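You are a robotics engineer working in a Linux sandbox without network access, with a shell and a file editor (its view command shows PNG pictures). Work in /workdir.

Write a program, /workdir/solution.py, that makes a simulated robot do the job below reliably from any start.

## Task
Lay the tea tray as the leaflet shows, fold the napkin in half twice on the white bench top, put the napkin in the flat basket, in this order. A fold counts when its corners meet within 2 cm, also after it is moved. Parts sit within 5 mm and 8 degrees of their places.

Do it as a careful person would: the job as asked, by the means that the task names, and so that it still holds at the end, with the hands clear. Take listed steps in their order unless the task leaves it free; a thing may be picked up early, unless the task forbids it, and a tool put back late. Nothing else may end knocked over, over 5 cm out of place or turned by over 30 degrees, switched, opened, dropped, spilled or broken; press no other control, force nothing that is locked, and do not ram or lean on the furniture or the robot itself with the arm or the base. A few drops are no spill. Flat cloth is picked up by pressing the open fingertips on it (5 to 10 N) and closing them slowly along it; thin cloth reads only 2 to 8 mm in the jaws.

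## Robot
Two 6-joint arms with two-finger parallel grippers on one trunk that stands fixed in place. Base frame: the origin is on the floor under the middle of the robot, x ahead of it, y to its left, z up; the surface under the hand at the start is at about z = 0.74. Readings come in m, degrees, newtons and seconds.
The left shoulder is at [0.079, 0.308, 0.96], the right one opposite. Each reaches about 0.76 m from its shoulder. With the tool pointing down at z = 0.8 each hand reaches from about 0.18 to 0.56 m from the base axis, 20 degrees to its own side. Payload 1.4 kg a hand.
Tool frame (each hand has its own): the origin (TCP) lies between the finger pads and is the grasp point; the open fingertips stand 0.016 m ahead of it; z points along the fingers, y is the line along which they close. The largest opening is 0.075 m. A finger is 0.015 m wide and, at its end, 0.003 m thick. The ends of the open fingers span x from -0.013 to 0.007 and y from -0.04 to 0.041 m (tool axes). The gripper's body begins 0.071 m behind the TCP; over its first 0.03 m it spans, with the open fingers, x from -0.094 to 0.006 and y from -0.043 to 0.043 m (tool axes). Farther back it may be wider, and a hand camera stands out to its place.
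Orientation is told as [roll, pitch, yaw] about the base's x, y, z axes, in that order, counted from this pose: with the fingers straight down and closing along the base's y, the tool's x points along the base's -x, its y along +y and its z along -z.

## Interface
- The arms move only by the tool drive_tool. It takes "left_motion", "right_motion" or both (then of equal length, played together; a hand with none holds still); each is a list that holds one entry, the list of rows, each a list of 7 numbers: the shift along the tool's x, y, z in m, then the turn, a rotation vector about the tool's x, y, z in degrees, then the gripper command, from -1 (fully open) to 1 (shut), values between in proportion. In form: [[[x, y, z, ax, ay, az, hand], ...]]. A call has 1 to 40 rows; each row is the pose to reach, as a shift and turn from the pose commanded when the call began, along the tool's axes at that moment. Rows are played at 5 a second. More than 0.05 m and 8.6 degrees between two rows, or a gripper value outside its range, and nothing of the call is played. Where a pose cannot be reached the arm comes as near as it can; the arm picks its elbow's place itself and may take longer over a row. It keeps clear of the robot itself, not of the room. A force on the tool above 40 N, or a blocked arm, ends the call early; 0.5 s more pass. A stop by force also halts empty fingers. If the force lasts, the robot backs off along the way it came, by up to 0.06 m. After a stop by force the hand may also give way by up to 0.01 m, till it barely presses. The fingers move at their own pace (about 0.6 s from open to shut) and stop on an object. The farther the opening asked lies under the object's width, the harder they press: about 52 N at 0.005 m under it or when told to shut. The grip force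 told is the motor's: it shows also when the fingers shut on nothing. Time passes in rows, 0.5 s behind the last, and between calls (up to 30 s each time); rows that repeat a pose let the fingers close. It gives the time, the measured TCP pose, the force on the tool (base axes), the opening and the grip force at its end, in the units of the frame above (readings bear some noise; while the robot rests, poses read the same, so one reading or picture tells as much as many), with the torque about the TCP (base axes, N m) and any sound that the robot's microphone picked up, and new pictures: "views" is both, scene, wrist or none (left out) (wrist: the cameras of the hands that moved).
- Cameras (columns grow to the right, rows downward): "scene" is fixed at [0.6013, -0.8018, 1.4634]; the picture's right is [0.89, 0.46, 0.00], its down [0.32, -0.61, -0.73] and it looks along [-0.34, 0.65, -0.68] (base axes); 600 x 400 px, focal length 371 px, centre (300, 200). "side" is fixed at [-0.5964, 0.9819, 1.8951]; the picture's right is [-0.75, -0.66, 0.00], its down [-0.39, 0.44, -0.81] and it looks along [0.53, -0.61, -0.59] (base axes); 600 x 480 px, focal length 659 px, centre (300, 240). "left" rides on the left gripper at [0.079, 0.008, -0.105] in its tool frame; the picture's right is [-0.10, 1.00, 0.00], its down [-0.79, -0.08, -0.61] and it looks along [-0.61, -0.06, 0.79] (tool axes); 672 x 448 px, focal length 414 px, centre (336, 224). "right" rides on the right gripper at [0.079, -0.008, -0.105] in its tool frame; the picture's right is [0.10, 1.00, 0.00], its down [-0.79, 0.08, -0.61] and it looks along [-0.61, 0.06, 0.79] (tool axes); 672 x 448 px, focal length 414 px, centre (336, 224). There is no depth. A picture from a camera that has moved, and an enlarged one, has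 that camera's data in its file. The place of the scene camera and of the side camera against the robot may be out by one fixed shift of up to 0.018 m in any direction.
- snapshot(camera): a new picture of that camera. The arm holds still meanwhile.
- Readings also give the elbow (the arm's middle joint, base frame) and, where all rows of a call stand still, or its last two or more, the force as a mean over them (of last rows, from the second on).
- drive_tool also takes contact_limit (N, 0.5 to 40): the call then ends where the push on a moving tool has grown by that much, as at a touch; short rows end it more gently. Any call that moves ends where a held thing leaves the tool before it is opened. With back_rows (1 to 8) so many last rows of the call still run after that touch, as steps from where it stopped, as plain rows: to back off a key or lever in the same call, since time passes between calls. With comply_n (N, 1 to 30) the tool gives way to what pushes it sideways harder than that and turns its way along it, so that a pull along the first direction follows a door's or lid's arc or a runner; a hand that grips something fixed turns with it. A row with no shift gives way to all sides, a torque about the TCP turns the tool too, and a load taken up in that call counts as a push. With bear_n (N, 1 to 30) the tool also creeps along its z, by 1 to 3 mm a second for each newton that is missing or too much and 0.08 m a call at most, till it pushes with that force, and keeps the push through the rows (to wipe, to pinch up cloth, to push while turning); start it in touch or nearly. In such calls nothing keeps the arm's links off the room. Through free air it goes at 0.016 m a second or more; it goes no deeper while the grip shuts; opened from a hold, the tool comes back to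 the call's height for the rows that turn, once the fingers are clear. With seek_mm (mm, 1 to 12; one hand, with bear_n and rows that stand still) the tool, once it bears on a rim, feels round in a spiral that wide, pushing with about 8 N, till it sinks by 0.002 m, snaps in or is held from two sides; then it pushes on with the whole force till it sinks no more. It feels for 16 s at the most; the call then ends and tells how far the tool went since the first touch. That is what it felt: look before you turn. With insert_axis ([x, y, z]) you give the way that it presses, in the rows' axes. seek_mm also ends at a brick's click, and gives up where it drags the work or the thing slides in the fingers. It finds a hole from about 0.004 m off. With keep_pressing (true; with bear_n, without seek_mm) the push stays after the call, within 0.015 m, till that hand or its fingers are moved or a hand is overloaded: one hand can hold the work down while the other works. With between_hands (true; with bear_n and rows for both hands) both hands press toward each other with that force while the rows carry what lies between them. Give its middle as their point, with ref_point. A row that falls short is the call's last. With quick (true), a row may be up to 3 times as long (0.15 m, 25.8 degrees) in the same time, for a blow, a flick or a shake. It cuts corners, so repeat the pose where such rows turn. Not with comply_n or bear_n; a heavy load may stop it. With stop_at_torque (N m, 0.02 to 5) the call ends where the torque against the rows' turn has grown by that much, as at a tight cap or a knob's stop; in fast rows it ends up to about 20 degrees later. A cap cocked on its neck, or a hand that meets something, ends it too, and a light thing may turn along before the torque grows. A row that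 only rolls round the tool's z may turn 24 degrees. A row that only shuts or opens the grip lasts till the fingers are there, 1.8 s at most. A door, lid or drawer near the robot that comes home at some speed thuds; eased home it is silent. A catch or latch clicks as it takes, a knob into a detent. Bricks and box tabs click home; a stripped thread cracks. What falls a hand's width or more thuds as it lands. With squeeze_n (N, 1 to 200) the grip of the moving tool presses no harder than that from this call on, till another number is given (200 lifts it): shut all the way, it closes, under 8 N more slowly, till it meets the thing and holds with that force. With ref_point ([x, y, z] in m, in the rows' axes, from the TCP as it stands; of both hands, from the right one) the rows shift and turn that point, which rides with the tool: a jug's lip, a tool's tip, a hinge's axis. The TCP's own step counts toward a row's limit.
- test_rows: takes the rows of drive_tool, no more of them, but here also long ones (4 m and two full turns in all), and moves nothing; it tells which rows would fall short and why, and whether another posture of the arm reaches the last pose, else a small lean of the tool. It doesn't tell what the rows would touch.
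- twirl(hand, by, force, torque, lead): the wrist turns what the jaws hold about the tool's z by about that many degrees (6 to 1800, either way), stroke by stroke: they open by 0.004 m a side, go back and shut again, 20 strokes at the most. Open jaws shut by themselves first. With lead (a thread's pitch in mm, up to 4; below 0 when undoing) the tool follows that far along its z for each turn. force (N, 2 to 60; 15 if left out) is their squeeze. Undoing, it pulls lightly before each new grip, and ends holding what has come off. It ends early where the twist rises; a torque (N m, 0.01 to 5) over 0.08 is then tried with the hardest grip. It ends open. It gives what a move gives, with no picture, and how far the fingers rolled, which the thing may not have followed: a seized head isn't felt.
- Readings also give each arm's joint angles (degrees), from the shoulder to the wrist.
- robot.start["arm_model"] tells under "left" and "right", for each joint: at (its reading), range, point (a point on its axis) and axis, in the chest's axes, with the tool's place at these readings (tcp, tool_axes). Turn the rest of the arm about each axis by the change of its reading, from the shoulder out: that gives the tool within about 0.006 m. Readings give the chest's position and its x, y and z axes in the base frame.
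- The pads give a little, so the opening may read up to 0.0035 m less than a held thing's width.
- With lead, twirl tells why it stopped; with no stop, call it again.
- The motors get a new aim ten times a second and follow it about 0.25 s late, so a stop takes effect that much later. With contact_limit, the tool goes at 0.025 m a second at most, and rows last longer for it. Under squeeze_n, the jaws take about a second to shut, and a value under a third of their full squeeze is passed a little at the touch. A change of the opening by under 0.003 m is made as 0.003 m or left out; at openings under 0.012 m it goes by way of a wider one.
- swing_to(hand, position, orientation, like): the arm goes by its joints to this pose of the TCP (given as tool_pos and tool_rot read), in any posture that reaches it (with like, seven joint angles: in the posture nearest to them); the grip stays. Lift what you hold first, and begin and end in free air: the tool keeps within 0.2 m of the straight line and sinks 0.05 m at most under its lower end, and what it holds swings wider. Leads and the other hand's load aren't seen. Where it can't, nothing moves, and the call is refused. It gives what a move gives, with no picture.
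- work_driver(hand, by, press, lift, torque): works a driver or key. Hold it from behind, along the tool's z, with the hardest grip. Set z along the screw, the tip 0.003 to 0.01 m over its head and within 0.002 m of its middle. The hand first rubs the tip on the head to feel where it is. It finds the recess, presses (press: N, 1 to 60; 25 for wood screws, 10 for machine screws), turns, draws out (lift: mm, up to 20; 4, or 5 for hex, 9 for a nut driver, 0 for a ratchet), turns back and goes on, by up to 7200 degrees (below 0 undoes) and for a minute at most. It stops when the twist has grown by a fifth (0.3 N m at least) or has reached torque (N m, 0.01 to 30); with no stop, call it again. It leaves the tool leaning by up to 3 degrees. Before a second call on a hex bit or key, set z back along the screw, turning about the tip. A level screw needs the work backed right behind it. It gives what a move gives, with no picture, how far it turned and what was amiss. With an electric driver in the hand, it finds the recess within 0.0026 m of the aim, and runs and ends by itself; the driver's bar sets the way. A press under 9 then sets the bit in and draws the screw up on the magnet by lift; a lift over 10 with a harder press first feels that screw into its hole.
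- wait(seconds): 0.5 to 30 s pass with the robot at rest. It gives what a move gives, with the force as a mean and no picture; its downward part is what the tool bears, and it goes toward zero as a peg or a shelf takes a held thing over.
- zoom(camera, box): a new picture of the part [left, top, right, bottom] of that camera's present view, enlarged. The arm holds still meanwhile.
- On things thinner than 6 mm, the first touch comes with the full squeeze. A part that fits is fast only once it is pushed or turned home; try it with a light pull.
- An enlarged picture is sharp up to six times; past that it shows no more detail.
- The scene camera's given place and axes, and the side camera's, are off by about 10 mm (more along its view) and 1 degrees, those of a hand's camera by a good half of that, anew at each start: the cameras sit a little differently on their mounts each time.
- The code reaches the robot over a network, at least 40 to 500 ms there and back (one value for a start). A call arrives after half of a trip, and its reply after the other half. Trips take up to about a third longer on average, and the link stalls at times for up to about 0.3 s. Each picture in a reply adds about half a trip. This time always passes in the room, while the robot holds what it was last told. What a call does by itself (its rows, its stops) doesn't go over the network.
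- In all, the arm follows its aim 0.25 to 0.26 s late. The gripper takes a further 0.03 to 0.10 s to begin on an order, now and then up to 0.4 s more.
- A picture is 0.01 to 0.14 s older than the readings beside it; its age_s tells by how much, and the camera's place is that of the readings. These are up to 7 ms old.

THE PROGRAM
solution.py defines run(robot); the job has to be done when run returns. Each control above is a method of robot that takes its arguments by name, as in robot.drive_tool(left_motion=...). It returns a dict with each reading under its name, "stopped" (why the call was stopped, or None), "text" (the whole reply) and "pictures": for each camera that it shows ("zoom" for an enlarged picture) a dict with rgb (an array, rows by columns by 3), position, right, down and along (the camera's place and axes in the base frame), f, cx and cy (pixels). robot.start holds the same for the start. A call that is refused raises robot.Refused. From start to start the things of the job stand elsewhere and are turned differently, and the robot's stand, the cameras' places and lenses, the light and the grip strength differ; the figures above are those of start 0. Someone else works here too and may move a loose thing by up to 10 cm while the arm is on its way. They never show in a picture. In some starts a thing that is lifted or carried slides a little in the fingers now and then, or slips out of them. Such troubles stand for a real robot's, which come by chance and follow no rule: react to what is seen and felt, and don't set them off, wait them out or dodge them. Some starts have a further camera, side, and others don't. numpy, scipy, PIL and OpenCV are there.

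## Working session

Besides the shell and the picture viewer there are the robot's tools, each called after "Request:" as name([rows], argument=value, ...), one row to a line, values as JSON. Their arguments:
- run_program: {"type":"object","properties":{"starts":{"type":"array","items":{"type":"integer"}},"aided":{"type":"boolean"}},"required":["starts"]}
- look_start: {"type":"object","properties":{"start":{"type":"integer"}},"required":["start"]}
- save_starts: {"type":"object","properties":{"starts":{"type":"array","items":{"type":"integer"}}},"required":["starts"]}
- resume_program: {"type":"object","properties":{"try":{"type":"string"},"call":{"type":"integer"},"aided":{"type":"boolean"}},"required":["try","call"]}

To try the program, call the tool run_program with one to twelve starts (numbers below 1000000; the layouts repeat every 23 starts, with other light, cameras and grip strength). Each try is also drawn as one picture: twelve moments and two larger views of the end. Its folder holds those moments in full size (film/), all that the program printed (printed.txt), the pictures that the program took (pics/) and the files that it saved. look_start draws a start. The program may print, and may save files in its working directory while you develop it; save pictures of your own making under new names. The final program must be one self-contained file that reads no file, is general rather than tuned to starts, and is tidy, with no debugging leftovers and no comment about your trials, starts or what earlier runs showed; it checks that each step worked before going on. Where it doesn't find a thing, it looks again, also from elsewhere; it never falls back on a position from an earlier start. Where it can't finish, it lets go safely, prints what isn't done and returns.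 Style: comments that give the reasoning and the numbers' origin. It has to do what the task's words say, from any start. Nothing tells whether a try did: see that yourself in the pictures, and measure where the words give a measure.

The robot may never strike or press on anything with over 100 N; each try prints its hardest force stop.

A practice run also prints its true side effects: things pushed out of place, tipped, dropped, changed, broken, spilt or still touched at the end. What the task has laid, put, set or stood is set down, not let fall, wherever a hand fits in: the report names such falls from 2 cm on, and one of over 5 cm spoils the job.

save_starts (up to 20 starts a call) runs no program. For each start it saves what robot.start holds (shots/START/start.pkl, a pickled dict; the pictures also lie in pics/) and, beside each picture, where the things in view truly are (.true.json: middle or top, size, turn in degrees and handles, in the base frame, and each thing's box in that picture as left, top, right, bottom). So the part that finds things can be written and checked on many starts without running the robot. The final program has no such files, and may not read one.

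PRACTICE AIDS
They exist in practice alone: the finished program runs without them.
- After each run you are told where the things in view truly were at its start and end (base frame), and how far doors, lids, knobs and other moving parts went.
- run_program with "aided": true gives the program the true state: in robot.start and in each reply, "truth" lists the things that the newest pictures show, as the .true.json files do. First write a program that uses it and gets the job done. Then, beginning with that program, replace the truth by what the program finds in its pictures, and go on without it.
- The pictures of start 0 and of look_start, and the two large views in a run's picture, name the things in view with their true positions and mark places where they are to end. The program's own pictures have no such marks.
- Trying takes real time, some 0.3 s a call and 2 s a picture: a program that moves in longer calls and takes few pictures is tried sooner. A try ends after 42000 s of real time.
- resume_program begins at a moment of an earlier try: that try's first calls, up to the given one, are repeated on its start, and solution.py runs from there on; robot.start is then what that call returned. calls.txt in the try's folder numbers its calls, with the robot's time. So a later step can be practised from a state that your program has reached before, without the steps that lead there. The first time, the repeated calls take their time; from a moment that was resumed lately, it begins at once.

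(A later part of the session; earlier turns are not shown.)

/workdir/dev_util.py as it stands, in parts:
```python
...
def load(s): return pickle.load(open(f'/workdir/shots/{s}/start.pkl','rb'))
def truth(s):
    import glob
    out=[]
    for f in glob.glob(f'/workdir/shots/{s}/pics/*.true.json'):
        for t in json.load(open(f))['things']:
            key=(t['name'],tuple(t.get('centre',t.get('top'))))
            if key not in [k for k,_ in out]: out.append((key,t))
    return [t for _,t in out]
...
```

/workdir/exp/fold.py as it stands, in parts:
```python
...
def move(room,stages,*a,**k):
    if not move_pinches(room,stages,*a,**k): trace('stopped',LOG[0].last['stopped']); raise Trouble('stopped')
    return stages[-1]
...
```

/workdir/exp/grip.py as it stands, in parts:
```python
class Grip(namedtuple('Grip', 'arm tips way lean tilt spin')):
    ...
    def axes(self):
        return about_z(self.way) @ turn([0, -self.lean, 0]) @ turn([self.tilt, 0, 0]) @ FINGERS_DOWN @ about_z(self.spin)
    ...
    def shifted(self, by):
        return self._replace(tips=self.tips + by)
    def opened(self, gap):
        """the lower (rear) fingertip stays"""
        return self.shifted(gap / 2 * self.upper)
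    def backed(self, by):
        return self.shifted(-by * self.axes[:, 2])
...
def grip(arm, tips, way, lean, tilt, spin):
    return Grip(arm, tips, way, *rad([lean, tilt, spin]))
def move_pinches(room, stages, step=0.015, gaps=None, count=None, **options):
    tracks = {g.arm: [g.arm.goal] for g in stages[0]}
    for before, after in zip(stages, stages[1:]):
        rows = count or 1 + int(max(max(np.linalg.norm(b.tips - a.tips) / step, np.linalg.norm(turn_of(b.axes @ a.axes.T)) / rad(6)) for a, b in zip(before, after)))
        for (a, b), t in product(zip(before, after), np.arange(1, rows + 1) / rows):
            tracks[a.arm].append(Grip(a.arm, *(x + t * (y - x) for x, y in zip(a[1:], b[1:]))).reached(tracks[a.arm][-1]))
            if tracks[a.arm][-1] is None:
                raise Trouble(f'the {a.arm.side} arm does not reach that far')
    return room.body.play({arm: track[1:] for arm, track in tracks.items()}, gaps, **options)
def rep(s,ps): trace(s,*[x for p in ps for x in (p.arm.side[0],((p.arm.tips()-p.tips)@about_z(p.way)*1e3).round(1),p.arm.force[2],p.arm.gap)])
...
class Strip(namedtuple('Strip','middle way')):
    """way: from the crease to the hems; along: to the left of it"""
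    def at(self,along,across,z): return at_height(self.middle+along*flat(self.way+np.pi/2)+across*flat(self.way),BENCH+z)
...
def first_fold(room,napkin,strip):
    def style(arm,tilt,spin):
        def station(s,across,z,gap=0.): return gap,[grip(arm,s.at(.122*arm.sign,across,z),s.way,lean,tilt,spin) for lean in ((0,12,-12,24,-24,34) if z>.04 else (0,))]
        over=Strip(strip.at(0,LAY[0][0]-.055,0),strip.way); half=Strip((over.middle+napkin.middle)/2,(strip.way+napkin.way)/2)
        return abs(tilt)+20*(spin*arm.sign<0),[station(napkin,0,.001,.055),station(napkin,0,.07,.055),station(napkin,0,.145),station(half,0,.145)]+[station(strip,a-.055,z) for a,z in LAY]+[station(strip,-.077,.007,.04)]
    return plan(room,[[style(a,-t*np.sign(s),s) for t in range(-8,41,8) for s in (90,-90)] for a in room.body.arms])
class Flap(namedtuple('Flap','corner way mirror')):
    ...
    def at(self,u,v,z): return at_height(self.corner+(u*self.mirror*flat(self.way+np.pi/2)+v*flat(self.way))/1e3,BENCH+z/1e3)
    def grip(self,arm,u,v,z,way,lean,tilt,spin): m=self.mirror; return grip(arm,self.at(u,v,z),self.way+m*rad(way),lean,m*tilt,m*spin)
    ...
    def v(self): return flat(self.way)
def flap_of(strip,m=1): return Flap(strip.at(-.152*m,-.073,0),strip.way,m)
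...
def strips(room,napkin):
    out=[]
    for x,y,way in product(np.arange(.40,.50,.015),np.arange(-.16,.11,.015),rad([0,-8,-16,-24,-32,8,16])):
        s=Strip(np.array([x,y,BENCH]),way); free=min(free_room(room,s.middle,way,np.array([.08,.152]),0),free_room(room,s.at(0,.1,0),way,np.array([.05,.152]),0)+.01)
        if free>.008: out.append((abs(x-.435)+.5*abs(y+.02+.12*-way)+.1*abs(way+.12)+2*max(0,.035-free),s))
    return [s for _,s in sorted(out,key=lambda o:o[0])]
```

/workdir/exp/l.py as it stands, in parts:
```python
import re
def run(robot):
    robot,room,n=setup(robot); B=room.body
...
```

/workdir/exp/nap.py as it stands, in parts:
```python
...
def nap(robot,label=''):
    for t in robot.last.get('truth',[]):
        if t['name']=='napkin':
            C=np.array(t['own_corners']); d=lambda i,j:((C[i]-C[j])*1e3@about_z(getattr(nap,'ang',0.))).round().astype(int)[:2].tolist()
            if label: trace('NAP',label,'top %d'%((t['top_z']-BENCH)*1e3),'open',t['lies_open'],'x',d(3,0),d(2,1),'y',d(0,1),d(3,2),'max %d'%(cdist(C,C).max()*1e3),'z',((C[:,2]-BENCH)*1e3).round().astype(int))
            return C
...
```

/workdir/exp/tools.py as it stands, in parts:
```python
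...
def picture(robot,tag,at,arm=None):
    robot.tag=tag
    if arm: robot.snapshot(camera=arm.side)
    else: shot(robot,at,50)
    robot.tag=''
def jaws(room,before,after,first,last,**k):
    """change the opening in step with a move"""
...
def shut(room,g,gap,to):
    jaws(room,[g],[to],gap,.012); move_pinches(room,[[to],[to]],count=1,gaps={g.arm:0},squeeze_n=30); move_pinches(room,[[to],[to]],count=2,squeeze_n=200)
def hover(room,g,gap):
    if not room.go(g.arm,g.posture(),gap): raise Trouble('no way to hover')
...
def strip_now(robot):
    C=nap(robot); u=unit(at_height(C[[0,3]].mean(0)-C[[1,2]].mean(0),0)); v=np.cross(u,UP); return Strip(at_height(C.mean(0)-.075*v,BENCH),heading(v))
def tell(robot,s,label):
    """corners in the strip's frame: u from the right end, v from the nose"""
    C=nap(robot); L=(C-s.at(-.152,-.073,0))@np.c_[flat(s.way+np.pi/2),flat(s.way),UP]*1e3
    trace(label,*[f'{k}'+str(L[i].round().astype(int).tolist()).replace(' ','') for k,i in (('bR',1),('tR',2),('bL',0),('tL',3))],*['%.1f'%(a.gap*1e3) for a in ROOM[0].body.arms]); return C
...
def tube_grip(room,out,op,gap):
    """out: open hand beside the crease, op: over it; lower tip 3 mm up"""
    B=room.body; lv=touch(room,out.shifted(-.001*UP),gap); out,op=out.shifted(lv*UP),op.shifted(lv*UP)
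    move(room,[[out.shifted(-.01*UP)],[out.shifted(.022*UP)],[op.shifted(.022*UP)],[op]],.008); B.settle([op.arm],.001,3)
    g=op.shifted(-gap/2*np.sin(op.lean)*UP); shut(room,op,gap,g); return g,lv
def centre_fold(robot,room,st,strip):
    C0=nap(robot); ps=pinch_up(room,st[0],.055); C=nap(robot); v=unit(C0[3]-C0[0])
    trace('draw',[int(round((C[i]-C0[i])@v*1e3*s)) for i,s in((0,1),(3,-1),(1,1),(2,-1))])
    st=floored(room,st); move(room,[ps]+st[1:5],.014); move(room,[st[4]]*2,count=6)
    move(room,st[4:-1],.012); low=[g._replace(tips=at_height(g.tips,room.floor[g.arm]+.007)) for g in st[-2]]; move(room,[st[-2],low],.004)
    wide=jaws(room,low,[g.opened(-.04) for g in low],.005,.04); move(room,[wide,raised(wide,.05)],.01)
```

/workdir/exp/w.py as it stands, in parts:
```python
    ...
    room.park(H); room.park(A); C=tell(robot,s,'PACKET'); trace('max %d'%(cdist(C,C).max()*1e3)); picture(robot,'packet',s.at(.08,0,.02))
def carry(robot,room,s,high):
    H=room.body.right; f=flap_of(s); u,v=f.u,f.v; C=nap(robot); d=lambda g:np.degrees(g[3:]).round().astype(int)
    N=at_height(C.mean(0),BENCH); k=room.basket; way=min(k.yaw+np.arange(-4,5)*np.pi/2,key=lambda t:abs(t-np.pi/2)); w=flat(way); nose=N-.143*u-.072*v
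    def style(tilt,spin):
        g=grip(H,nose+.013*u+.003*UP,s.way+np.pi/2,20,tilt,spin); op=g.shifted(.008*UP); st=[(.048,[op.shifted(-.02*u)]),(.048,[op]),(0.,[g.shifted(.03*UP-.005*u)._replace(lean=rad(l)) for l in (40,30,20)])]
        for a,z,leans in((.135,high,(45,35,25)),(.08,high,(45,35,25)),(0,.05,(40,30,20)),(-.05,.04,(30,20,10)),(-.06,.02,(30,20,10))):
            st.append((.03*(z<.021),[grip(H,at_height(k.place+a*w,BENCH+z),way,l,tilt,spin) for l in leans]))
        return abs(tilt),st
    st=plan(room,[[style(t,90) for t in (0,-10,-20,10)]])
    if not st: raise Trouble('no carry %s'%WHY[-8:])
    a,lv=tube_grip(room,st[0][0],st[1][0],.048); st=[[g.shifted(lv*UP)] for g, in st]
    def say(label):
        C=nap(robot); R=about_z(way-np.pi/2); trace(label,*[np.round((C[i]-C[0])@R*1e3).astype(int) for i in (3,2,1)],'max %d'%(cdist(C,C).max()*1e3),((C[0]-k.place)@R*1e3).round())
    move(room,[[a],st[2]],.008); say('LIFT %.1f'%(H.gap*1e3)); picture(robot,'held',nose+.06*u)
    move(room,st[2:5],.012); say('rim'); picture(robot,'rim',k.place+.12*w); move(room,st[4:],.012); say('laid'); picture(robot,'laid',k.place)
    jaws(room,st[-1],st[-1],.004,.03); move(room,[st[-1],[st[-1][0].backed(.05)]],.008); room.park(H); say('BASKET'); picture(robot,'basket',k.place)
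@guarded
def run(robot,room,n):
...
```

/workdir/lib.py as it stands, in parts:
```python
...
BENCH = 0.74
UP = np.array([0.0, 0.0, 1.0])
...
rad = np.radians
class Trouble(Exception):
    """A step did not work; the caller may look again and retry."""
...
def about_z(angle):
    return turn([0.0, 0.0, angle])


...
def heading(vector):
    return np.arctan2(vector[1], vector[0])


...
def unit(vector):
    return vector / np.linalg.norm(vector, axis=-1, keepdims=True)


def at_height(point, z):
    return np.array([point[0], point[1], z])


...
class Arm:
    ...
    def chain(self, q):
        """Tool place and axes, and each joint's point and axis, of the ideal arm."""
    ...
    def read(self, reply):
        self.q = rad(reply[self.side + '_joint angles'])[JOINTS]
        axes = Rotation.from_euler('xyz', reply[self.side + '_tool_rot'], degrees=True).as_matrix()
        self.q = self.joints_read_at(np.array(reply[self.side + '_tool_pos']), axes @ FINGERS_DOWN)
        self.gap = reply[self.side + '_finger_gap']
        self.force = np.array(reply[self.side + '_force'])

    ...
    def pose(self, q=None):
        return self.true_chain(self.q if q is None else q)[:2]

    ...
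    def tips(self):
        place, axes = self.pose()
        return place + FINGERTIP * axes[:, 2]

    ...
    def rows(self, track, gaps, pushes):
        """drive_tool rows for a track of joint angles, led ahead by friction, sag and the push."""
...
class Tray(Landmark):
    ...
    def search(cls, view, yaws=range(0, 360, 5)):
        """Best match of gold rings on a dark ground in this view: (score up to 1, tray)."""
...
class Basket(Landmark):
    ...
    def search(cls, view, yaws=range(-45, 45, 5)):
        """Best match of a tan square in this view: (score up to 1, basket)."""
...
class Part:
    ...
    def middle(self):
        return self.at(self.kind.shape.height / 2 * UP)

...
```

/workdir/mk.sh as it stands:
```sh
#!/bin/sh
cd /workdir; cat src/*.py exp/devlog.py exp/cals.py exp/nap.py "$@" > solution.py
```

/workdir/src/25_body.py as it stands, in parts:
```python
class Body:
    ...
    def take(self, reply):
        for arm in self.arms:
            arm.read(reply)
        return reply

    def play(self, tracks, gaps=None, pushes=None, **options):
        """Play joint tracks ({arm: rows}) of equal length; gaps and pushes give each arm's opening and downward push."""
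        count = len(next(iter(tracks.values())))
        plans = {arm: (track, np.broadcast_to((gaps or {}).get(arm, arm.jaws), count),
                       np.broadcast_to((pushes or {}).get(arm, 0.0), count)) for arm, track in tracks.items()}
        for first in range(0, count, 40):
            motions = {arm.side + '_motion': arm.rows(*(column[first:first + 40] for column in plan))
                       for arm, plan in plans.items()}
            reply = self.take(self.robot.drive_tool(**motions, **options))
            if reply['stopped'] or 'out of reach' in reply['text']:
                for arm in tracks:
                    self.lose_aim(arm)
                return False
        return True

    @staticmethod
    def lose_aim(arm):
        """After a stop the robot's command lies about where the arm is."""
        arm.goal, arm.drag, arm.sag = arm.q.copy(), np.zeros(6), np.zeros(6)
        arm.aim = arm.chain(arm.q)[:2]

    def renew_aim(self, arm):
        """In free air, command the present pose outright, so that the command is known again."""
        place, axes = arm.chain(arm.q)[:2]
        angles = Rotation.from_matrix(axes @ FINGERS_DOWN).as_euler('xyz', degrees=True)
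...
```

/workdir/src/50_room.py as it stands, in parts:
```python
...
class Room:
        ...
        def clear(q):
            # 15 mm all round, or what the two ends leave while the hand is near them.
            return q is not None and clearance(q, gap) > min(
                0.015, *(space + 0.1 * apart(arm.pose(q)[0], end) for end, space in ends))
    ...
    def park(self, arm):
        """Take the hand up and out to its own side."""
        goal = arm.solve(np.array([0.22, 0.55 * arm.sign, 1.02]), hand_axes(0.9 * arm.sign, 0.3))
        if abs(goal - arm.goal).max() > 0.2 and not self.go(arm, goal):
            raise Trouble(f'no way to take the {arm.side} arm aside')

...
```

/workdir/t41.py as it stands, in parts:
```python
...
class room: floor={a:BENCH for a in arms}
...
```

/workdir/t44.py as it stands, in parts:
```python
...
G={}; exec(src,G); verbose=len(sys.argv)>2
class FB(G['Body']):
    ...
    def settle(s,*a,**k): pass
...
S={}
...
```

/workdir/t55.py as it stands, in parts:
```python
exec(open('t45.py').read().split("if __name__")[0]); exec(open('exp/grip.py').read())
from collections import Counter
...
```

```bash
cd /workdir && cat t44.py | head -40; cat tr.sh seq.py; python3 - <<'E'
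import pickle,glob
for f in sorted(glob.glob('runs/03[0-3]_start*/log.pkl')):
    L=pickle.load(open(f,'rb'))['log']
    for e in L:
        s=e['r'].get('stopped')
        if s: print(f[5:18],e['n'],s[:110],[ (k,len(v[0])) for k,v in e['args'].items() if 'motion' in k])
E
```

```text
# dry run of the napkin experiment with a kinematic stand-in
import sys,os,time; from fake import *
src=open('solution.py').read().replace("open('trace.txt','w',buffering=1)","None")
G={}; exec(src,G); verbose=len(sys.argv)>2
class FB(G['Body']):
    def __init__(s,r): s.left,s.right=s.arms=G['Arm'](r.start,'left'),G['Arm'](r.start,'right'); s.n=0; s.worst=1
    def play(s,tracks,gaps=None,pushes=None,**o):
        n=len(next(iter(tracks.values()))); s.n+=n+3
        for a,t in tracks.items():
            rows=np.array(a.rows(t,np.broadcast_to((gaps or {}).get(a,a.jaws),n),np.broadcast_to((pushes or {}).get(a,0.),n))[0]); prev=np.zeros(7)
            for r in rows:
                if np.linalg.norm(r[:3]-prev[:3])>.05 or np.linalg.norm(turn_of(turn(rad(r[3:6]))@turn(rad(prev[3:6])).T))>rad(8.6): import traceback; print('BIGROW',[f.name+":"+str(f.lineno) for f in traceback.extract_stack()[1:-1]]); break
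                prev=r
        for i in range(n):
            for a,t in tracks.items(): a.q=a.goal=np.array(t[i])
            (c,r),(c2,r2)=(G['arm_balls'](a,a.q,.02) for a in s.arms); v=(cdist(c,c2)-r[:,None]-r2).min(); s.worst=min(s.worst,v)
            if v<0 and i==n-1: import traceback; print("CLASH",round(v,3),[f.name+":"+str(f.lineno) for f in traceback.extract_stack()[1:-1]])
        for a in tracks:
            a.force=np.array([0,0,np.ravel((pushes or {}).get(a,0.))[-1]])
            if gaps and a in gaps: a.jaws=np.ravel(gaps[a])[-1]; a.gap=max(a.jaws,.003)
        return True
    def look(s,arm): return arm.pose()
    def renew_aim(s,arm): pass
    def settle(s,*a,**k): pass
    def take(s,r): return r
S={}
def trace(*a):
    if a[0]=='FIRST': S['first']=a[1],rad(a[2]),a[3]
    if a[0]=='SECOND': S['H']=a[1]; S['sign']=1 if a[4]=='left' else -1; S['H']=a[1]+[.135,0,0]
    if verbose or a[0] in('FIRST','SECOND','THIRD','skip','GAVE UP') or 'Traceback' in str(a[0]): print(*a,end=' | ')
G['Body']=FB; G['trace']=trace; G['shot']=lambda *a:None; G['save_room']=lambda r,room: print(' rows',room.body.n,'arms apart',round(room.body.worst,3))
nap0=G['nap']
def fake_nap(robot,label=''):
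    C=nap0(robot,'').copy()
    if os.environ.get('STRIP') and S.setdefault('n',[0]).append(0) is None and len(S['n'])>2: return np.array([.451,C[:,1].mean(),BENCH])+np.outer([1,-1,-1,1],[0,.152,0])
    if 'H' in S: C=np.tile(S['H']+[0,.075*S['sign'],0],(4,1))
    elif 'first' in S: m,ang,d=S['first']; C=m-.074*d*flat(ang)+np.outer([1,-1,-1,1],flat(ang+np.pi/2))*.152
    return C
G['nap']=fake_nap
for n in (sys.argv[1].split(',')):
#!/bin/bash
# tr.sh RUN [grep -v pattern]
for d in /workdir/runs/$1_start*; do echo == ${d##*start}; grep -v -e "'inset'" -e 'NAP start' ${2:+-e "$2"} $d/trace.txt | sed -E 's/NAP //; s/open [0-9.]+ //; s/, /,/g; s/roll //g; s/^[0-9]+    moved/   m/; s/; the commanded.*//; s/ z \[[0-4],[0-4],[0-4],[0-4]\]//' | cut -c1-130; done
import sys
from dev_util import *
# seq.py cols scale tag run:start,...  all pictures of a tag ; optional slice a:b
cols=int(sys.argv[1]); sc=float(sys.argv[2]); ims=[];lab=[]
for spec in sys.argv[3:]:
    run,starts,tag,*sl=spec.split('/')
    for s in starts.split(','):
        L=loadlog(f'{run}_start{s}'); es=[e for e in L['log'] if e['r'].get('pictures') and e['tag']==tag]
        if sl: es=[es[int(i)] for i in sl[0].split(',') if -len(es)<=int(i)<len(es)]
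        for e in es:
            im=pic(e)['rgb']
            if e['args'].get('camera') in('left','right'): im=im[::-1,::-1]
            ims.append(cv2.resize(im,(int(672*sc),int(448*sc)),interpolation=cv2.INTER_AREA)); lab.append(f"{s} {e['n']} {e['args'].get('camera','')[:1]}")
sheet(ims,cols,'v/a.png',lab)
030_start102/ 58 stopped in row 7 (left hand): the held thing left the tool; the commanded pose is now the measured one [('left_motion', 7), ('right_motion', 7)]
030_start11/l 57 stopped in row 7 (left hand): the held thing left the tool; the commanded pose is now the measured one [('left_motion', 7), ('right_motion', 7)]
030_start11/l 107 stopped in row 8 (right hand): the held thing left the tool; the commanded pose is now the measured one [('right_motion', 8)]
030_start11/l 126 stopped in row 8 (right hand): the held thing left the tool; the commanded pose is now the measured one [('right_motion', 8)]
030_start11/l 145 stopped in row 8 (right hand): the held thing left the tool; the commanded pose is now the measured one [('right_motion', 8)]
030_start21/l 138 stopped in row 8 (right hand): the held thing left the tool; the commanded pose is now the measured one [('right_motion', 8)]
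031_start102/ 27 stopped in row 7 (left hand): the force on the tool passed its limit at 40 N (the readings are from after the  [('left_motion', 7)]
031_start19/l 24 stopped in row 7 (left hand): the force on the tool passed its limit at 40 N (the readings are from after the  [('left_motion', 7)]
033_start11/l 44 stopped in row 7 (right hand): the held thing left the tool; the commanded pose is now the measured one [('right_motion', 7)]
033_start19/l 15 stopped in row 4 (right hand): the held thing left the tool; the commanded pose is now the measured one [('left_motion', 4), ('right_motion', 4)]
```

```bash
cd /workdir && python3 - <<'E'
s=open('src/25_body.py').read()
old=s[s.index("    def play(self"):s.index("    @staticmethod\n    def lose_aim")]
new='''    def play(self, tracks, gaps=None, pushes=None, cloth=False, **options):
        """Play joint tracks ({arm: rows}) of equal length; gaps and pushes give each arm's opening and downward push.

        Limp cloth can set off the robot's slip stop while it is still held, so with `cloth` the move goes on after that.
        """
        count, first = len(next(iter(tracks.values()))), 0
        plans = {arm: (track, np.broadcast_to((gaps or {}).get(arm, arm.jaws), count),
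                       np.broadcast_to((pushes or {}).get(arm, 0.0), count)) for arm, track in tracks.items()}
        while first < count:
            motions = {arm.side + '_motion': arm.rows(*(column[first:first + 40] for column in plan))
                       for arm, plan in plans.items()}
            reply = self.take(self.robot.drive_tool(**motions, **options))
            slip = cloth and re.search(r'row (\\d+).*left the tool', reply['stopped'] or '')
            first += int(slip[1]) if slip else 40
            if slip:
                for arm in tracks:
                    arm.goal, arm.aim = arm.q.copy(), arm.chain(arm.q)[:2]
                first = min(first, count - 1)
            elif reply['stopped'] or 'out of reach' in reply['text']:
                for arm in tracks:
                    self.lose_aim(arm)
                return False
        return True

'''
open('src/25_body.py','w').write(s.replace(old,new))
s=open('src/10_geometry.py').read()
if 'import re\n' not in s: open('src/10_geometry.py','w').write('import re\n'+s)
s=open('exp/grip.py').read()
s=s.replace("for arm, track in tracks.items()}, gaps, **options)","for arm, track in tracks.items()}, gaps, cloth=True, **options)")
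open('exp/grip.py','w').write(s)
E
cat t58.py t59.py; ./tr.sh 033 'press\|shut l\| up \|touch\|FIRST' | sed -n 1,45p
```

```text
# t58.py RUN/start/a/b : tips of both hands and corners in the flap frame per call
import sys; from dev_util import *; from lib import *
exec(open('exp/cals.py').read())
for spec in sys.argv[1:]:
    run,n,a,b=spec.split('/'); L=loadlog(f'{run}_start{n}'); arms=[Arm(L['start'],s) for s in('left','right')]
    for x in arms: x.offset,x.shift,x.mount,x.mount_axes=L['cal'][x.side]
    k=int([l for l in open(f'runs/{run}_start{n}/trace.txt') if ' F1 ' in l][0].split()[0])
    nap=lambda r:np.array([t for t in r['truth'] if t['name']=='napkin'][0]['own_corners'])
    C=nap(L['log'][k-1]['last']); u=unit(at_height(C[[0,3]].mean(0)-C[[1,2]].mean(0),0)); v=np.cross(u,UP); O=at_height(C.mean(0)-.148*v-.152*u,BENCH); F=np.c_[u,v,UP]*1e3
    s=lambda p:str(((p-O)@F).round().astype(int).tolist()).replace(' ','')
    print('==',n)
    for e in L['log'][int(a)-1:int(b)]:
        r=e['r']
        if 'clock' not in r: continue
        for x in arms: x.read(r)
        C=nap(r); print(e['n'],''.join(k[0] for k in e['args'] if 'motion' in k),*[s(x.tips())+'%.0f f%s'%(x.gap*1e3,str(x.force.round().astype(int).tolist()).replace(' ','')) for x in arms],'|',*[s(C[i]) for i in(1,2,0)],(r['stopped'] or '')[:30])
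# corners in B's tool frame (from the tips) at traced labels
import sys; from dev_util import *; from lib import *
run=sys.argv[1]
for n in sys.argv[2].split(','):
    L=loadlog(f'{run}_start{n}'); H=Arm(L['start'],'right'); H.offset,H.shift,H.mount,H.mount_axes=L['cal']['right']; out=[]
    for l in open(f'runs/{run}_start{n}/trace.txt'):
        w=l.split()
        if len(w)>1 and w[1] in sys.argv[3].split(','):
            r=L['log'][int(w[0])-1]['last']; H.read(r); C=np.array([t for t in r['truth'] if t['name']=='napkin'][0]['own_corners'])
            out+=[w[1]]+[str(((C[i]-H.tips())@H.pose()[1]*1e3).round().astype(int).tolist()).replace(' ','') for i in(1,2)]
    print(n,*out)
== 100
15 draw [29,22,16,28]
21 F1 bR[7,150,1] tR[-5,146,1] bL[310,133,1] tL[296,163,1] 40.0 40.0
21 SECOND [0.382,0.005,0.74] A [20,-25,90] [45,12,-90] B [28,0,140] [20,0,140] sp 22
37 fin bR[1,126,7] tR[-10,122,21] bL[303,135,1] tL[285,163,1] 1.8 75.1
43 in bR[1,126,7] tR[-10,123,22] bL[303,135,1] tL[285,163,1] 1.8 63.9
46 grip bR[4,131,10] tR[-4,133,26] bL[284,143,1] tL[266,169,1] 1.8 2.2
48 top bR[147,139,96] tR[147,138,115] bL[291,140,1] tL[277,168,1] 1.8 2.2
49 rel [-23.,16.,8.] [-23.,15.,27.]
55 down bR[242,144,16] tR[244,139,37] bL[302,134,0] tL[290,162,1] 1.8 2.2
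58 A off bR[238,161,17] tR[240,156,37] bL[299,153,1] tL[283,180,1] 30.1 2.2
59 B open bR[270,172,33] tR[309,164,14] bL[298,152,1] tL[283,179,1] 30.1 39.8
62 PACKET bR[289,169,30] tR[310,166,7] bL[298,152,1] tL[283,179,1] 74.9 74.7
62 max 34
77 LIFT 1.6 [24,-21,0] [16,8,2] [19,-24,10] max 33 [175.,444.,1.]
79 rim [26,-17,0] [16,15,4] [23,-23,9] max 38 [65.,197.,1.]
81 laid [25,-14,0] [-11,48,11] [23,-16,1] max 72 [63.,74.,5.]
85 BASKET [25,-14,0] [-12,48,11] [23,-15,1] max 72 [63.,74.,5.]
== 101
15 draw [27,19,21,25]
21 F1 bR[5,146,1] tR[-3,150,2] bL[309,143,1] tL[298,153,1] 40.3 40.0
21 moved plan
21 SECOND [0.438,-0.14,0.74] A [20,-35,90] [45,-12,-90] B [40,0,140] [0,-12,140] sp 17
36 fin bR[7,117,6] tR[-2,122,8] bL[309,146,1] tL[297,156,1] 1.8 75.0
43 in bR[7,116,6] tR[-2,122,8] bL[309,146,1] tL[297,156,1] 1.8 63.9
46 grip bR[15,130,16] tR[5,136,19] bL[286,156,1] tL[283,162,1] 1.8 2.1
48 top bR[147,132,107] tR[142,136,116] bL[287,156,1] tL[284,162,1] 1.8 2.1
49 rel [-21.,10.,29.] [-26.,14.,38.]
55 down bR[255,142,40] tR[252,144,49] bL[306,150,1] tL[305,156,1] 1.8 2.3
57 GAVE UP the left arm does not reach that far ['run2212','run2274','fold22243','move1951','move_pinches2098']
== 102
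15 draw [29,20,21,23]
21 F1 bR[2,140,1] tR[-1,156,1] bL[305,144,1] tL[302,152,1] 40.5 40.2
21 SECOND [0.427,0.008,0.74] A [20,-25,90] [45,0,-90] B [40,0,140] [30,0,140] sp 26
33 fin bR[3,125,7] tR[-1,135,10] bL[304,145,1] tL[300,153,1] 1.8 75.0
40 in bR[3,125,7] tR[-1,134,10] bL[304,145,1] tL[300,153,1] 1.8 63.9
43 grip bR[19,151,35] tR[13,155,33] bL[306,144,1] tL[302,152,1] 1.8 2.1
45 top bR[148,134,95] tR[144,139,94] bL[303,148,1] tL[298,154,1] 1.8 2.1
46 rel [-20.,19.,7.] [-24.,24.,6.]
52 down bR[261,142,15] tR[258,148,13] bL[332,147,1] tL[327,155,1] 1.8 2.1
55 A off bR[257,170,18] tR[254,176,17] bL[324,182,1] tL[319,189,1] 30.0 2.1
56 B open bR[317,183,3] tR[357,181,3] bL[324,182,1] tL[318,190,1] 30.0 40.2
59 PACKET bR[317,183,6] tR[357,182,6] bL[324,182,1] tL[318,190,1] 75.0 75.0
59 max 39
72 LIFT 1.5 [6,-7,0] [5,32,0] [0,-15,3] max 47 [302.,447.,1.]
```

```bash
cd /workdir && python3 - <<'E'
s=open('exp/w.py').read()
carry=s[s.index('def carry('):s.index('@guarded')]
open('exp/carry.py','w').write(carry)
E
cat > exp/x.py <<'E'
STARTS='100 101 102 103 104 108 111 11 19 20'.split()
ARC=[(0,1),(.3,.87),(.6,.62),(.85,.33),(1,.1)]
def jaw(g):
    """toward the upper finger"""
    y=g.axes[:,1]; return y*np.sign(y[2])
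def second_fold(room,f,kind,delta,shifts=(50,80,110)):
    A,B=room.body.arms[::f.mirror]; hA=133+delta; d=(28,38)[kind]; hB=152-d+delta; vB=(128,118)[kind]
    for shift in shifts:
        end=304-shift; apex=end-148; top=apex-58
        def tube(way,tilt,last):
            op=f.grip(A,19,11,10,way,20,-tilt,90)
            st=[(.04,[op.shifted(-.02*f.v)]),(.04,[op]),(0.,[f.grip(A,28,20,45,way-10,35,-tilt*.8,65)]),(0.,[f.grip(A,50,45,80,-25,45,-10,35)])]+[(0.,[f.grip(A,70,62,96,w,l,0,0) for w,l in((-45,45),(-45,55),(-30,45))])]*3
            st+=[(0.,[f.grip(A,*((70,62,96),(55,48,72))[kind],w,l,0,0) for w,l in((-45,45),(-45,55),(-30,45))])]
            st+=[(0.,[f.grip(A,u,v,z,w+e,l+c,0,0) for e in (0,-15) for c in (0,-10)]) for u,v,z,w,l in (((60+top)/2,42,112,-25,50),(top,22,hA,-8,55))]
            st+=[(0.,[f.grip(A,apex+a*129,22,max(z*hA,22),0,l+c,last*-s/90,s) for c in (0,-10,-20)]) for (a,z),l,s in zip(ARC,(55,55,52,48,45),(-10,-35,-60,-75,-85))]
            return abs(way)+tilt/2+abs(last)/2,st+[(.03,[g.opened(.03).shifted(-.03*f.v+.006*UP) for g in st[-1][1]])]
        def hem(way,lean,sigma,tilt,last):
            if kind: g=f.grip(B,38,108,5,way,lean,0,90+sigma); to=g.shifted(.008*UP); g=g.shifted(.032*jaw(g))
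            else: g=f.grip(B,30,118,19,way,lean,0,90+sigma); to=g.shifted(-.001*UP)
            out=g.shifted(-.045*f.u+(.015,.004)[kind]*UP)
            st=[(.064,[out.shifted(.05*UP-.02*f.u)])]*5+[(.064,[out]),(.064,[g]),(0.,[to])]
            st+=[(0.,[f.grip(B,u,v,z,90,l+c,-t,90+sigma) for t in (0,12,24) for c in (0,10,20)]) for u,v,z,l in (((25+top)/2,120,60,35),(top,vB,hB,20))]
            st+=[(0.,[f.grip(B,apex+a*(148-d),vB,max(z*hB,9),90,15+k*(last-15)+c,-tilt*t,90+sigma*(1-2*k)) for c in ((0,10,20) if k<1 else (0,)) for t in sorted((k,.5+k/2,1))]) for (a,z),k in zip(ARC,(0,.15,.45,.85,1))]
            return abs(way-90)/2+abs(lean-(45,55)[kind])+abs(sigma-(40,15)[kind])/2+abs(tilt-(22,10)[kind])/3+abs(last+28),st+[(.016,[x.backed(.04) for x in st[-1][1]])]
        st=plan(room,[[tube(w,t,l) for w in(0,-15) for t in (12,25,35) for l in (0,-12,12)],[hem(w,l,s,t,e) for w in (90,70) for l in ((45,35),(55,45))[kind] for s in ((40,),(15,))[kind] for t in (10,22,34) for e in (-28,-18,-8,2)]])
        if st and (st[-2][1].lean<rad(-15) or shift==shifts[-1]): return st,end
def fold2(robot,room,s,st,end,kind):
    B=room.body; A,H=B.arms; f=flap_of(s); d=lambda g:np.degrees(g[3:]).round().astype(int); F=np.c_[f.u,f.v,UP]*1e3
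    trace('SECOND',kind,end,s.middle,'A',d(st[0][0]),d(st[-2][0]),'B',d(st[6][1]),d(st[-2][1]),'sp %d'%(plan.space*1e3))
    room.park(H)
    for drop in (.002,.004):
        a,lv=tube_grip(room,st[0][0],st[1][0].shifted(-drop*UP),.04)
        if A.gap>.0008: break
        trace('empty'); jaws(room,[a],[a.opened(.04)],.004,.04); move(room,[[a.opened(.04)],[a.opened(.04).shifted(.04*UP)]])
    else: raise Trouble('empty')
    st=[[x.shifted(lv*UP),y.shifted((room.floor[H]-BENCH+.001)*UP)] for x,y in st]
    move(room,[[a]]+[x[:1] for x in st[2:5]],.012); B.settle([A],.002,2); tell(robot,s,'fin')
    hover(room,st[4][1],.064); move(room,[st[4][1:],st[5][1:]],.012); B.settle([H],.0015,2); picture(robot,'enter',0,H); move(room,[st[5][1:],st[6][1:]],.008); B.settle([H],.0015,2)
    g=st[6][1]; move(room,[st[6],[st[7][0],g]],.012); shut(room,g,.064,st[7][1]); tell(robot,s,'grip')
    move(room,st[7:10],.012); tell(robot,s,'pull'); picture(robot,'flip',s.at(0,0,.04)); move(room,st[9:11],.012); C=tell(robot,s,'apex'); picture(robot,'flip',s.at(0,0,.04)); picture(robot,'grip',0,H); picture(robot,'grip',0,A)
    local=(C[1:3].mean(0)-H.tips())@H.pose()[1]; trace('rel',*[((C[k]-H.tips())@H.pose()[1]*1e3).round() for k in (1,2)])
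    if max(np.linalg.norm(C[k]-H.tips()) for k in (1,2))>.065: raise Trouble('no grip')
    b=st[-2][1]; X=unit(at_height(b.axes[:,0],0)); W=np.cross(UP,X); W*=np.sign(W@f.u); N=at_height(C[[0,3]].mean(0),0)
    byA=at_height(N-f.at(end,148,0),0); byB=at_height(N-b.tips-local[0]*X-np.hypot(*local[1:])*W,0); trace('aim',(byA@F).round()[:2],(byB@F).round()[:2])
    byA+=min(0,(byB-byA)@f.v+.004)*f.v*0+max(0,(b.tips+byB-st[-2][0].tips-byA)@f.v-.104)*f.v
    rest=[[x.shifted(byA),y.shifted(byB if k else byA)] for k,(x,y) in enumerate(st[10:-1])]
    move(room,[st[10]]+rest[:3],.01); tell(robot,s,'mid'); picture(robot,'mid',0,H); picture(robot,'mid',0,A); move(room,rest[2:]+rest[-1:],.008); down=rest[-1]; tell(robot,s,'down'); rep('miss',down); picture(robot,'down',f.at(end-70,70,20)); picture(robot,'down',0,H)
    a,=jaws(room,down[:1],[down[0].shifted(.008*jaw(down[0]))],.004,.02); out=a.shifted(-.035*f.v+.006*UP); move(room,[[a],[out],[out.shifted(.04*UP)]],.008); tell(robot,s,'A off')
    b=down[1]; wide=b.shifted(.004*jaw(b)); jaws(room,[b],[wide],.004,.016); tell(robot,s,'B open'); off=wide.shifted(.045*W+.01*UP) if kind else wide.backed(.045); move(room,[[wide],[off]],.008)
    room.park(H); room.park(A); C=tell(robot,s,'PACKET'); trace('max %d'%(cdist(C,C).max()*1e3)); picture(robot,'packet',f.at(end-70,70,20))
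@guarded
def run(robot,room,n):
    i=STARTS.index(n); kind,delta=i%2,(0,0,10,10,-10,-10,0,0,5,5)[i]; C=nap(robot); napkin=Strip(C.mean(0),heading((C[[3,2]]-C[[0,1]]).mean(0)))
    for strip in strips(room,napkin)[:150]:
        st=first_fold(room,napkin,strip); two=st and second_fold(room,flap_of(strip),kind,delta)
        if two: break
    else: raise Trouble('no plan')
    trace('FIRST',strip.middle,strip.way); centre_fold(robot,room,st,strip); s=strip_now(robot); tell(robot,s,'F1')
    st=second_fold(room,flap_of(s),kind,delta)
    if not st:
        trace('moved plan'); st=[[g._replace(tips=s.middle+about_z(s.way-strip.way)@(g.tips-strip.middle),way=g.way+s.way-strip.way) for g in gs] for gs in two[0]],two[1]
    fold2(robot,room,s,*st,kind); carry(robot,room,s,.06)
E
cat > dry.py <<'E'
# dry run with a crude cloth stand-in: dry.py 100,101 [v]
exec(open('t44.py').read().split("S={}")[0]); S={}
def trace(*a):
    if a[0]=='FIRST': S['s']=G['Strip'](a[1],a[2])
    if a[0]=='draw': S['f']=1
    if a[0]=='SECOND': S['end']=a[2]
    if a[0]=='grip': S['g']=1
    if a[0]=='down': S['p']=1
    if verbose or a[0] in('FIRST','SECOND','CARRY','GAVE UP','aim') or 'Traceback' in str(a[0]): print(*[np.round(x,2) if isinstance(x,(float,np.ndarray)) else x for x in a],end=' | ')
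G['Body']=FB; G['shot']=lambda *a:None; G['picture']=lambda *a:None; G['save_room']=lambda r,room: print(' rows',room.body.n,'apart',round(room.body.worst,3),'%.0fs'%(time.time()-t0))
nap0=G['nap']; init=FB.__init__
def keep(s,r): init(s,r); S['B']=s
FB.__init__=keep
def fake_nap(robot,label=''):
    C=nap0(robot,'').copy()
    if 'f' in S:
        s=S['s']; C=np.array([s.at(.152*k,.075,0) for k in (1,-1,-1,1)])
        if 'g' in S: H=S['B'].right; C[1:3]=H.tips()+H.pose()[1]@[-.028,0,-.012]; C[[0,3]]=s.at(S['end']/1e3-.152,.075,0)
        if 'p' in S: C[1:3]=C[0]
    return C
G['nap']=fake_nap
for n in (sys.argv[1].split(',')):
    class R: start=dict(load(int(n)%23),truth=truth(int(n)%23)); Refused=Exception; wait=lambda **k:dict(R.start,pictures={})
    G['trace']=trace; S.clear(); G['os'].getcwd=lambda:'start'+n; print(n,end=' '); t0=time.time(); G['run'](R); sys.stdout.flush()
E
./mk.sh exp/fold.py exp/grip.py exp/tools.py exp/carry.py exp/x.py; (timeout 500 python3 dry.py 100,101,102,103,104 > /tmp/d1 2>&1 &  timeout 500 python3 dry.py 108,111,11,19,20 > /tmp/d2 2>&1; wait); cat /tmp/d1 /tmp/d2
```

```text
100 FIRST [0.42 0.   0.74] -0.14 | SECOND 0 194 [0.42 0.   0.74] A [ 20 -35  90] [ 45 -11 -85] B [ 35   0 130] [ -8 -22  50] sp 24 | aim [0. 0.] [-0.  8.] |  rows 592 apart 0.013 20s
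101 FIRST [ 0.43 -0.15  0.74] -0.14 | SECOND 1 254 [ 0.43 -0.15  0.74] A [ 20 -35  90] [ 45 -11 -85] B [ 55   0 105] [-18 -22  75] sp 13 | aim [ 0. -0.] [16.  8.] | CLASH -0.008 ['run:2222', 'run:2317', 'fold2:2304', 'move:1961', 'move_pinches:2109']
 rows 594 apart -0.008 12s
102 FIRST [0.42 0.03 0.74] -0.42 | SECOND 0 194 [0.42 0.03 0.74] A [ 20 -25  90] [ 45   0 -85] B [ 35   0 130] [  2 -22  50] sp 32 | aim [-0.  0.] [0. 7.] |  rows 590 apart 0.02 159s
103 FIRST [ 0.43 -0.01  0.74] -0.14 | SECOND 1 194 [ 0.43 -0.01  0.74] A [ 20 -12  90] [ 45 -11 -85] B [ 55   0 105] [ -8 -22  75] sp 18 | aim [ 0. -0.] [18.  7.] | CLASH -0.006 ['run:2222', 'run:2317', 'fold2:2304', 'move:1961', 'move_pinches:2109']
 rows 598 apart -0.006 11s
104 FIRST [ 0.45 -0.06  0.74] -0.14 | SECOND 0 194 [ 0.44 -0.06  0.74] A [ 20 -12  90] [ 45 -11 -85] B [ 45   0 130] [ -8 -22  50] sp 19 | aim [0. 0.] [-0.  8.] |  rows 596 apart 0.014 21s
108 FIRST [ 0.45 -0.06  0.74] -0.28 | SECOND 1 194 [ 0.45 -0.06  0.74] A [ 20 -25  90] [ 45   0 -85] B [ 55   0 105] [ -8 -10  75] sp 17 | aim [-0. -0.] [19.  7.] |  rows 592 apart 0.013 21s
111 FIRST [ 0.46 -0.04  0.74] -0.14 | SECOND 0 194 [ 0.46 -0.04  0.74] A [ 20 -35  90] [ 45 -11 -85] B [ 35   0 130] [ -8 -22  50] sp 22 | aim [0. 0.] [-0.  8.] |  rows 591 apart 0.012 26s
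11 GAVE UP no plan ['run2222', 'run2312'] |  rows 0 apart 1 370s
19 FIRST [ 0.46 -0.04  0.74] -0.14 | SECOND 0 194 [ 0.46 -0.04  0.74] A [ 20 -35  90] [ 45 -11 -85] B [ 35   0 130] [ -8 -22  50] sp 22 | aim [0. 0.] [-0.  8.] |  rows 589 apart 0.01 21s
20 FIRST [ 0.49 -0.06  0.74] -0.14 | SECOND 1 194 [ 0.49 -0.06  0.74] A [ 20 -25  90] [ 45 -11 -85] B [ 55   0 105] [ -8 -22  75] sp 10 | aim [0. 0.] [18.  7.] | CLASH -0.001 ['run:2222', 'run:2317', 'fold2:2303', 'move:1961', 'move_pinches:2109']
CLASH -0.017 ['run:2222', 'run:2317', 'fold2:2304', 'move:1961', 'move_pinches:2109']
 rows 604 apart -0.018 26s
```

```bash
cd /workdir && sed -i "s/if a\[0\]=='SECOND': S\['end'\]=a\[2\]/if a[0]=='SECOND': S['end']=a[2]; S['k']=a[1]/; s/@\[-.028,0,-.012\]/@([-.031,0,-.012],[-.02,0,-.044])[S['k']]/" dry.py && sed -i "s/st\[-2\]\[1\].lean<rad(-15)/st[-2][1].lean<rad(-5)/" exp/x.py && ./mk.sh exp/fold.py exp/grip.py exp/tools.py exp/carry.py exp/x.py && cat > t60.py <<'E'
exec(open('t44.py').read().split("S={}")[0])
from collections import Counter
G['Body']=FB; G['trace']=lambda *a:None
n=sys.argv[1]
class R: start=dict(load(int(n)%23),truth=truth(int(n)%23)); Refused=Exception
G['os'].getcwd=lambda:'start'+n
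robot,room,n=G['setup'](R); C=G['nap'](robot); napkin=G['Strip'](C.mean(0),heading((C[[3,2]]-C[[0,1]]).mean(0)))
for s in G['strips'](room,napkin)[:int(sys.argv[2]):3]:
    G['WHY'].clear(); t0=time.time(); r=G['second_fold'](room,G['flap_of'](s),int(sys.argv[3]),0,(110,)); print(s.middle[:2].round(3),round(np.degrees(s.way)),bool(r),Counter(G['WHY']).most_common(4),'%.1f'%(time.time()-t0))
E
python3 t60.py 11 40 1
```

```text
[ 0.43 -0.01] -8 False [(('r', 14), 11), (('r', 5), 8), (('l', 14), 6), (('l', 13), 6)] 0.4
[0.43  0.005] -8 False [(('r', 14), 22), (('l', 14), 6), (('l', 13), 6), (('both', 0), 1)] 0.4
[0.445 0.005] -8 False [(('r', 14), 22), (('l', 14), 6), (('l', 13), 6), (('both', 0), 1)] 0.7
[ 0.43  -0.025] -8 False [(('l', 14), 6), (('l', 15), 6), (('l', 13), 6)] 0.2
[ 0.445 -0.025] -8 False [(('r', 14), 9), (('l', 14), 6), (('l', 13), 6), (('r', 5), 6)] 0.4
[0.415 0.005] 0 False [(('l', 13), 6), (('l', 14), 6), (('l', 12), 6)] 0.2
[ 0.445 -0.01 ] -16 False [(('r', 14), 17), (('r', 5), 8), (('l', 15), 3), (('both', 0), 1)] 0.5
[0.43  0.005] -16 False [(('r', 14), 17), (('r', 5), 8), (('l', 15), 3), (('both', 0), 1)] 0.5
[0.46  0.005] 0 False [(('l', 13), 12), (('l', 14), 6)] 0.1
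[0.445 0.005] -16 False [(('r', 14), 17), (('r', 7), 9), (('r', 15), 3), (('both', 0), 1)] 0.5
[ 0.43 -0.01] 8 False [(('l', 12), 12), (('l', 13), 6)] 0.1
[ 0.4  -0.01] -8 False [(('l', 13), 12), (('l', 14), 6)] 0.2
[ 0.415 -0.025] -8 False [(('l', 14), 12), (('l', 13), 6)] 0.2
[ 0.445 -0.025] -16 False [(('r', 5), 23), (('r', 14), 12), (('l', 14), 3), (('both', 0), 1)] 0.4
```

```bash
cd /workdir && python3 - <<'E'
s=open('exp/x.py').read()
s=s.replace("def tube(way,tilt,last):","def tube(way,tilt,last,spin):").replace("0,l+c,last*-s/90,s) for c in (0,-10,-20)]) for (a,z),l,s in zip(ARC,(55,55,52,48,45),(-10,-35,-60,-75,-85))]","0,l+c,last*s,-spin*s) for c in (0,-10,-20)]) for (a,z),l,s in zip(ARC,(55,55,52,48,45),(.1,.4,.7,.9,1))]")
s=s.replace("return abs(way)+tilt/2+abs(last)/2,","return abs(way)+tilt/2+abs(last)/2+(85-spin)/2,").replace("tube(w,t,l) for w in(0,-15)","tube(w,t,l,s) for s in (85,70,55) for w in(0,-15)")
s=s.replace("for c in ((0,10,20) if k<1 else (0,)) for t in sorted((k,.5+k/2,1))])","for c in ((0,8,16,24) if k<1 else (0,)) for t in (k,.5+k/2,1,1.3)[:3+(k<1)]])")
open('exp/x.py','w').write(s)
E
./mk.sh exp/fold.py exp/grip.py exp/tools.py exp/carry.py exp/x.py; python3 t60.py 11 24 1;  (timeout 500 python3 dry.py 100,101,102,103,104 > /tmp/d1 2>&1 &  timeout 500 python3 dry.py 108,111,11,19,20 > /tmp/d2 2>&1; wait); cat /tmp/d1 /tmp/d2
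```

```text
[ 0.43 -0.01] -8 False [(('r', 14), 11), (('r', 5), 8), (('r', 15), 6), (('l', 14), 4)] 0.5
[0.43  0.005] -8 False [(('r', 14), 22), (('l', 14), 4), (('l', 13), 2), (('both', 0), 1)] 0.6
[0.445 0.005] -8 False [(('r', 14), 22), (('l', 14), 4), (('l', 13), 2), (('both', 0), 1)] 0.6
[ 0.43  -0.025] -8 False [(('r', 14), 8), (('l', 15), 6), (('r', 5), 5), (('l', 14), 4)] 0.5
[ 0.445 -0.025] -8 False [(('r', 14), 9), (('r', 5), 6), (('l', 14), 4), (('l', 13), 2)] 0.5
[0.415 0.005] 0 False [(('l', 13), 13), (('r', 14), 11), (('l', 12), 4), (('l', 14), 4)] 0.5
[ 0.445 -0.01 ] -16 False [(('r', 14), 17), (('r', 5), 8), (('l', 14), 2), (('both', 0), 1)] 0.7
[0.43  0.005] -16 False [(('r', 14), 17), (('r', 5), 8), (('l', 14), 2), (('both', 0), 1)] 0.8
100 FIRST [0.42 0.   0.74] -0.14 | SECOND 0 194 [0.42 0.   0.74] A [ 20 -35  90] [ 45 -12 -85] B [ 35   0 130] [ -8 -22  50] sp 24 | aim [0. 0.] [-2.  6.] |  rows 591 apart 0.013 20s
101 FIRST [ 0.43 -0.15  0.74] -0.14 | SECOND 1 254 [ 0.43 -0.15  0.74] A [ 20 -35  90] [ 45 -12 -85] B [ 55   0 105] [-18 -22  75] sp 13 | aim [ 0. -0.] [-10.  28.] | CLASH -0.001 ['run:2222', 'run:2317', 'fold2:2304', 'move:1961', 'move_pinches:2109']
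 rows 594 apart -0.001 9s
102 FIRST [0.42 0.03 0.74] -0.42 | SECOND 0 194 [0.42 0.03 0.74] A [ 20 -25  90] [ 45   0 -85] B [ 35   0 130] [  2 -22  50] sp 31 | aim [-0.  0.] [-2.  5.] |  rows 590 apart 0.02 129s
103 FIRST [ 0.43 -0.01  0.74] -0.14 | SECOND 1 224 [ 0.43 -0.01  0.74] A [ 20 -12  90] [ 45 -12 -85] B [ 55   0 105] [ -8 -22  75] sp 17 | aim [ 0. -0.] [-10.  25.] | CLASH -0.005 ['run:2222', 'run:2317', 'fold2:2304', 'move:1961', 'move_pinches:2109']
 rows 598 apart -0.005 9s
104 FIRST [ 0.43 -0.06  0.74] -0.14 | SECOND 0 224 [ 0.43 -0.06  0.74] A [ 20 -12  90] [ 45 -12 -85] B [ 45   0 130] [ -8 -22  50] sp 19 | aim [ 0. -0.] [-2.  6.] |  rows 593 apart 0.014 13s
108 FIRST [ 0.45 -0.06  0.74] -0.28 | SECOND 1 224 [ 0.45 -0.06  0.74] A [ 20 -25  90] [ 45   0 -85] B [ 55   0 105] [ -8 -22  75] sp 16 | aim [-0. -0.] [-10.  25.] | CLASH -0.006 ['run:2222', 'run:2317', 'fold2:2304', 'move:1961', 'move_pinches:2109']
 rows 594 apart -0.006 15s
111 FIRST [ 0.45 -0.04  0.74] -0.14 | SECOND 0 194 [ 0.44 -0.04  0.74] A [ 20 -35  90] [ 45 -12 -85] B [ 35   0 130] [ -8 -22  50] sp 22 | aim [-0.  0.] [-2.  6.] |  rows 587 apart 0.012 16s
```

```bash
cd /workdir && pkill -f dry.py; sed -i "s/\[-.02,0,-.044\]/[-.039,0,-.029]/" dry.py && sed -i "s/STARTS='100 101 102 103 104 108 111 11 19 20'/STARTS='100 101 102 103 104 108 11 111 19 20'/" exp/x.py && ./mk.sh exp/fold.py exp/grip.py exp/tools.py exp/carry.py exp/x.py; (timeout 300 python3 dry.py 101,103,108,111 > /tmp/d1 2>&1 &  timeout 300 python3 dry.py 20,19,11 > /tmp/d2 2>&1; wait); cat /tmp/d1 /tmp/d2
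```

```text
101 FIRST [ 0.43 -0.15  0.74] -0.14 | SECOND 1 254 [ 0.43 -0.15  0.74] A [ 20 -35  90] [ 45 -12 -85] B [ 55   0 105] [-18 -22  75] sp 13 | aim [ 0. -0.] [-3.  5.] | CLASH -0.005 ['run:2222', 'run:2317', 'fold2:2304', 'move:1961', 'move_pinches:2109']
 rows 592 apart -0.005 7s
103 FIRST [ 0.43 -0.01  0.74] -0.14 | SECOND 1 224 [ 0.43 -0.01  0.74] A [ 20 -12  90] [ 45 -12 -85] B [ 55   0 105] [ -8 -22  75] sp 17 | aim [ 0. -0.] [-2.  2.] | CLASH -0.011 ['run:2222', 'run:2317', 'fold2:2304', 'move:1961', 'move_pinches:2109']
 rows 597 apart -0.011 9s
108 FIRST [ 0.45 -0.06  0.74] -0.28 | SECOND 1 224 [ 0.45 -0.06  0.74] A [ 20 -25  90] [ 45   0 -85] B [ 55   0 105] [ -8 -22  75] sp 16 | aim [-0. -0.] [-2.  2.] | CLASH -0.007 ['run:2222', 'run:2317', 'fold2:2304', 'move:1961', 'move_pinches:2109']
 rows 594 apart -0.007 14s
20 FIRST [ 0.49 -0.06  0.74] -0.14 | SECOND 1 224 [ 0.49 -0.06  0.74] A [ 20 -25  90] [ 45 -12 -85] B [ 55   0 105] [ -8 -34  75] sp 9 | aim [-0. -0.] [-4.  5.] | CLASH -0.01 ['run:2222', 'run:2317', 'fold2:2304', 'move:1961', 'move_pinches:2109']
 rows 605 apart -0.013 23s
19 FIRST [ 0.45 -0.04  0.74] -0.14 | SECOND 0 194 [ 0.44 -0.04  0.74] A [ 20 -35  90] [ 45 -12 -85] B [ 35   0 130] [ -8 -22  50] sp 21 | aim [-0.  0.] [-2.  6.] |  rows 584 apart 0.01 13s
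11 FIRST [ 0.43 -0.01  0.74] -0.14 | SECOND 0 194 [ 0.43 -0.01  0.74] A [ 20 -25  90] [ 45 -12 -85] B [ 35   0 130] [ -8 -22  50] sp 19 | aim [ 0. -0.] [-2.  6.] |  rows 592 apart 0.014 11s
```

```bash
cd /workdir && sed -i "s/move(room,\[\[a\],\[out\],\[out.shifted(.04\*UP)\]\],.008)/move(room,[[a],[out]],.008)/; s/move(room,\[\[wide\],\[off\]\],.008)/move(room,[[wide],[off],[off.shifted(.03*UP+.01*f.v)]],.008)/" exp/x.py && ./mk.sh exp/fold.py exp/grip.py exp/tools.py exp/carry.py exp/x.py; (timeout 300 python3 dry.py 101,103,108,111 > /tmp/d1 2>&1 &  timeout 300 python3 dry.py 20,19,104 > /tmp/d2 2>&1; wait); cat /tmp/d1 /tmp/d2 | sed 's/FIRST.*aim//'
```

```text
101  [ 0. -0.] [-3.  5.] |  rows 591 apart 0.013 8s
103  [ 0. -0.] [-2.  2.] |  rows 595 apart 0.009 10s
108  [-0. -0.] [-2.  2.] |  rows 591 apart 0.009 15s
20  [-0. -0.] [-4.  5.] |  rows 603 apart -0.011 24s
19  [-0.  0.] [-2.  6.] |  rows 583 apart 0.01 13s
104  [ 0. -0.] [-2.  6.] |  rows 592 apart 0.014 12s
```

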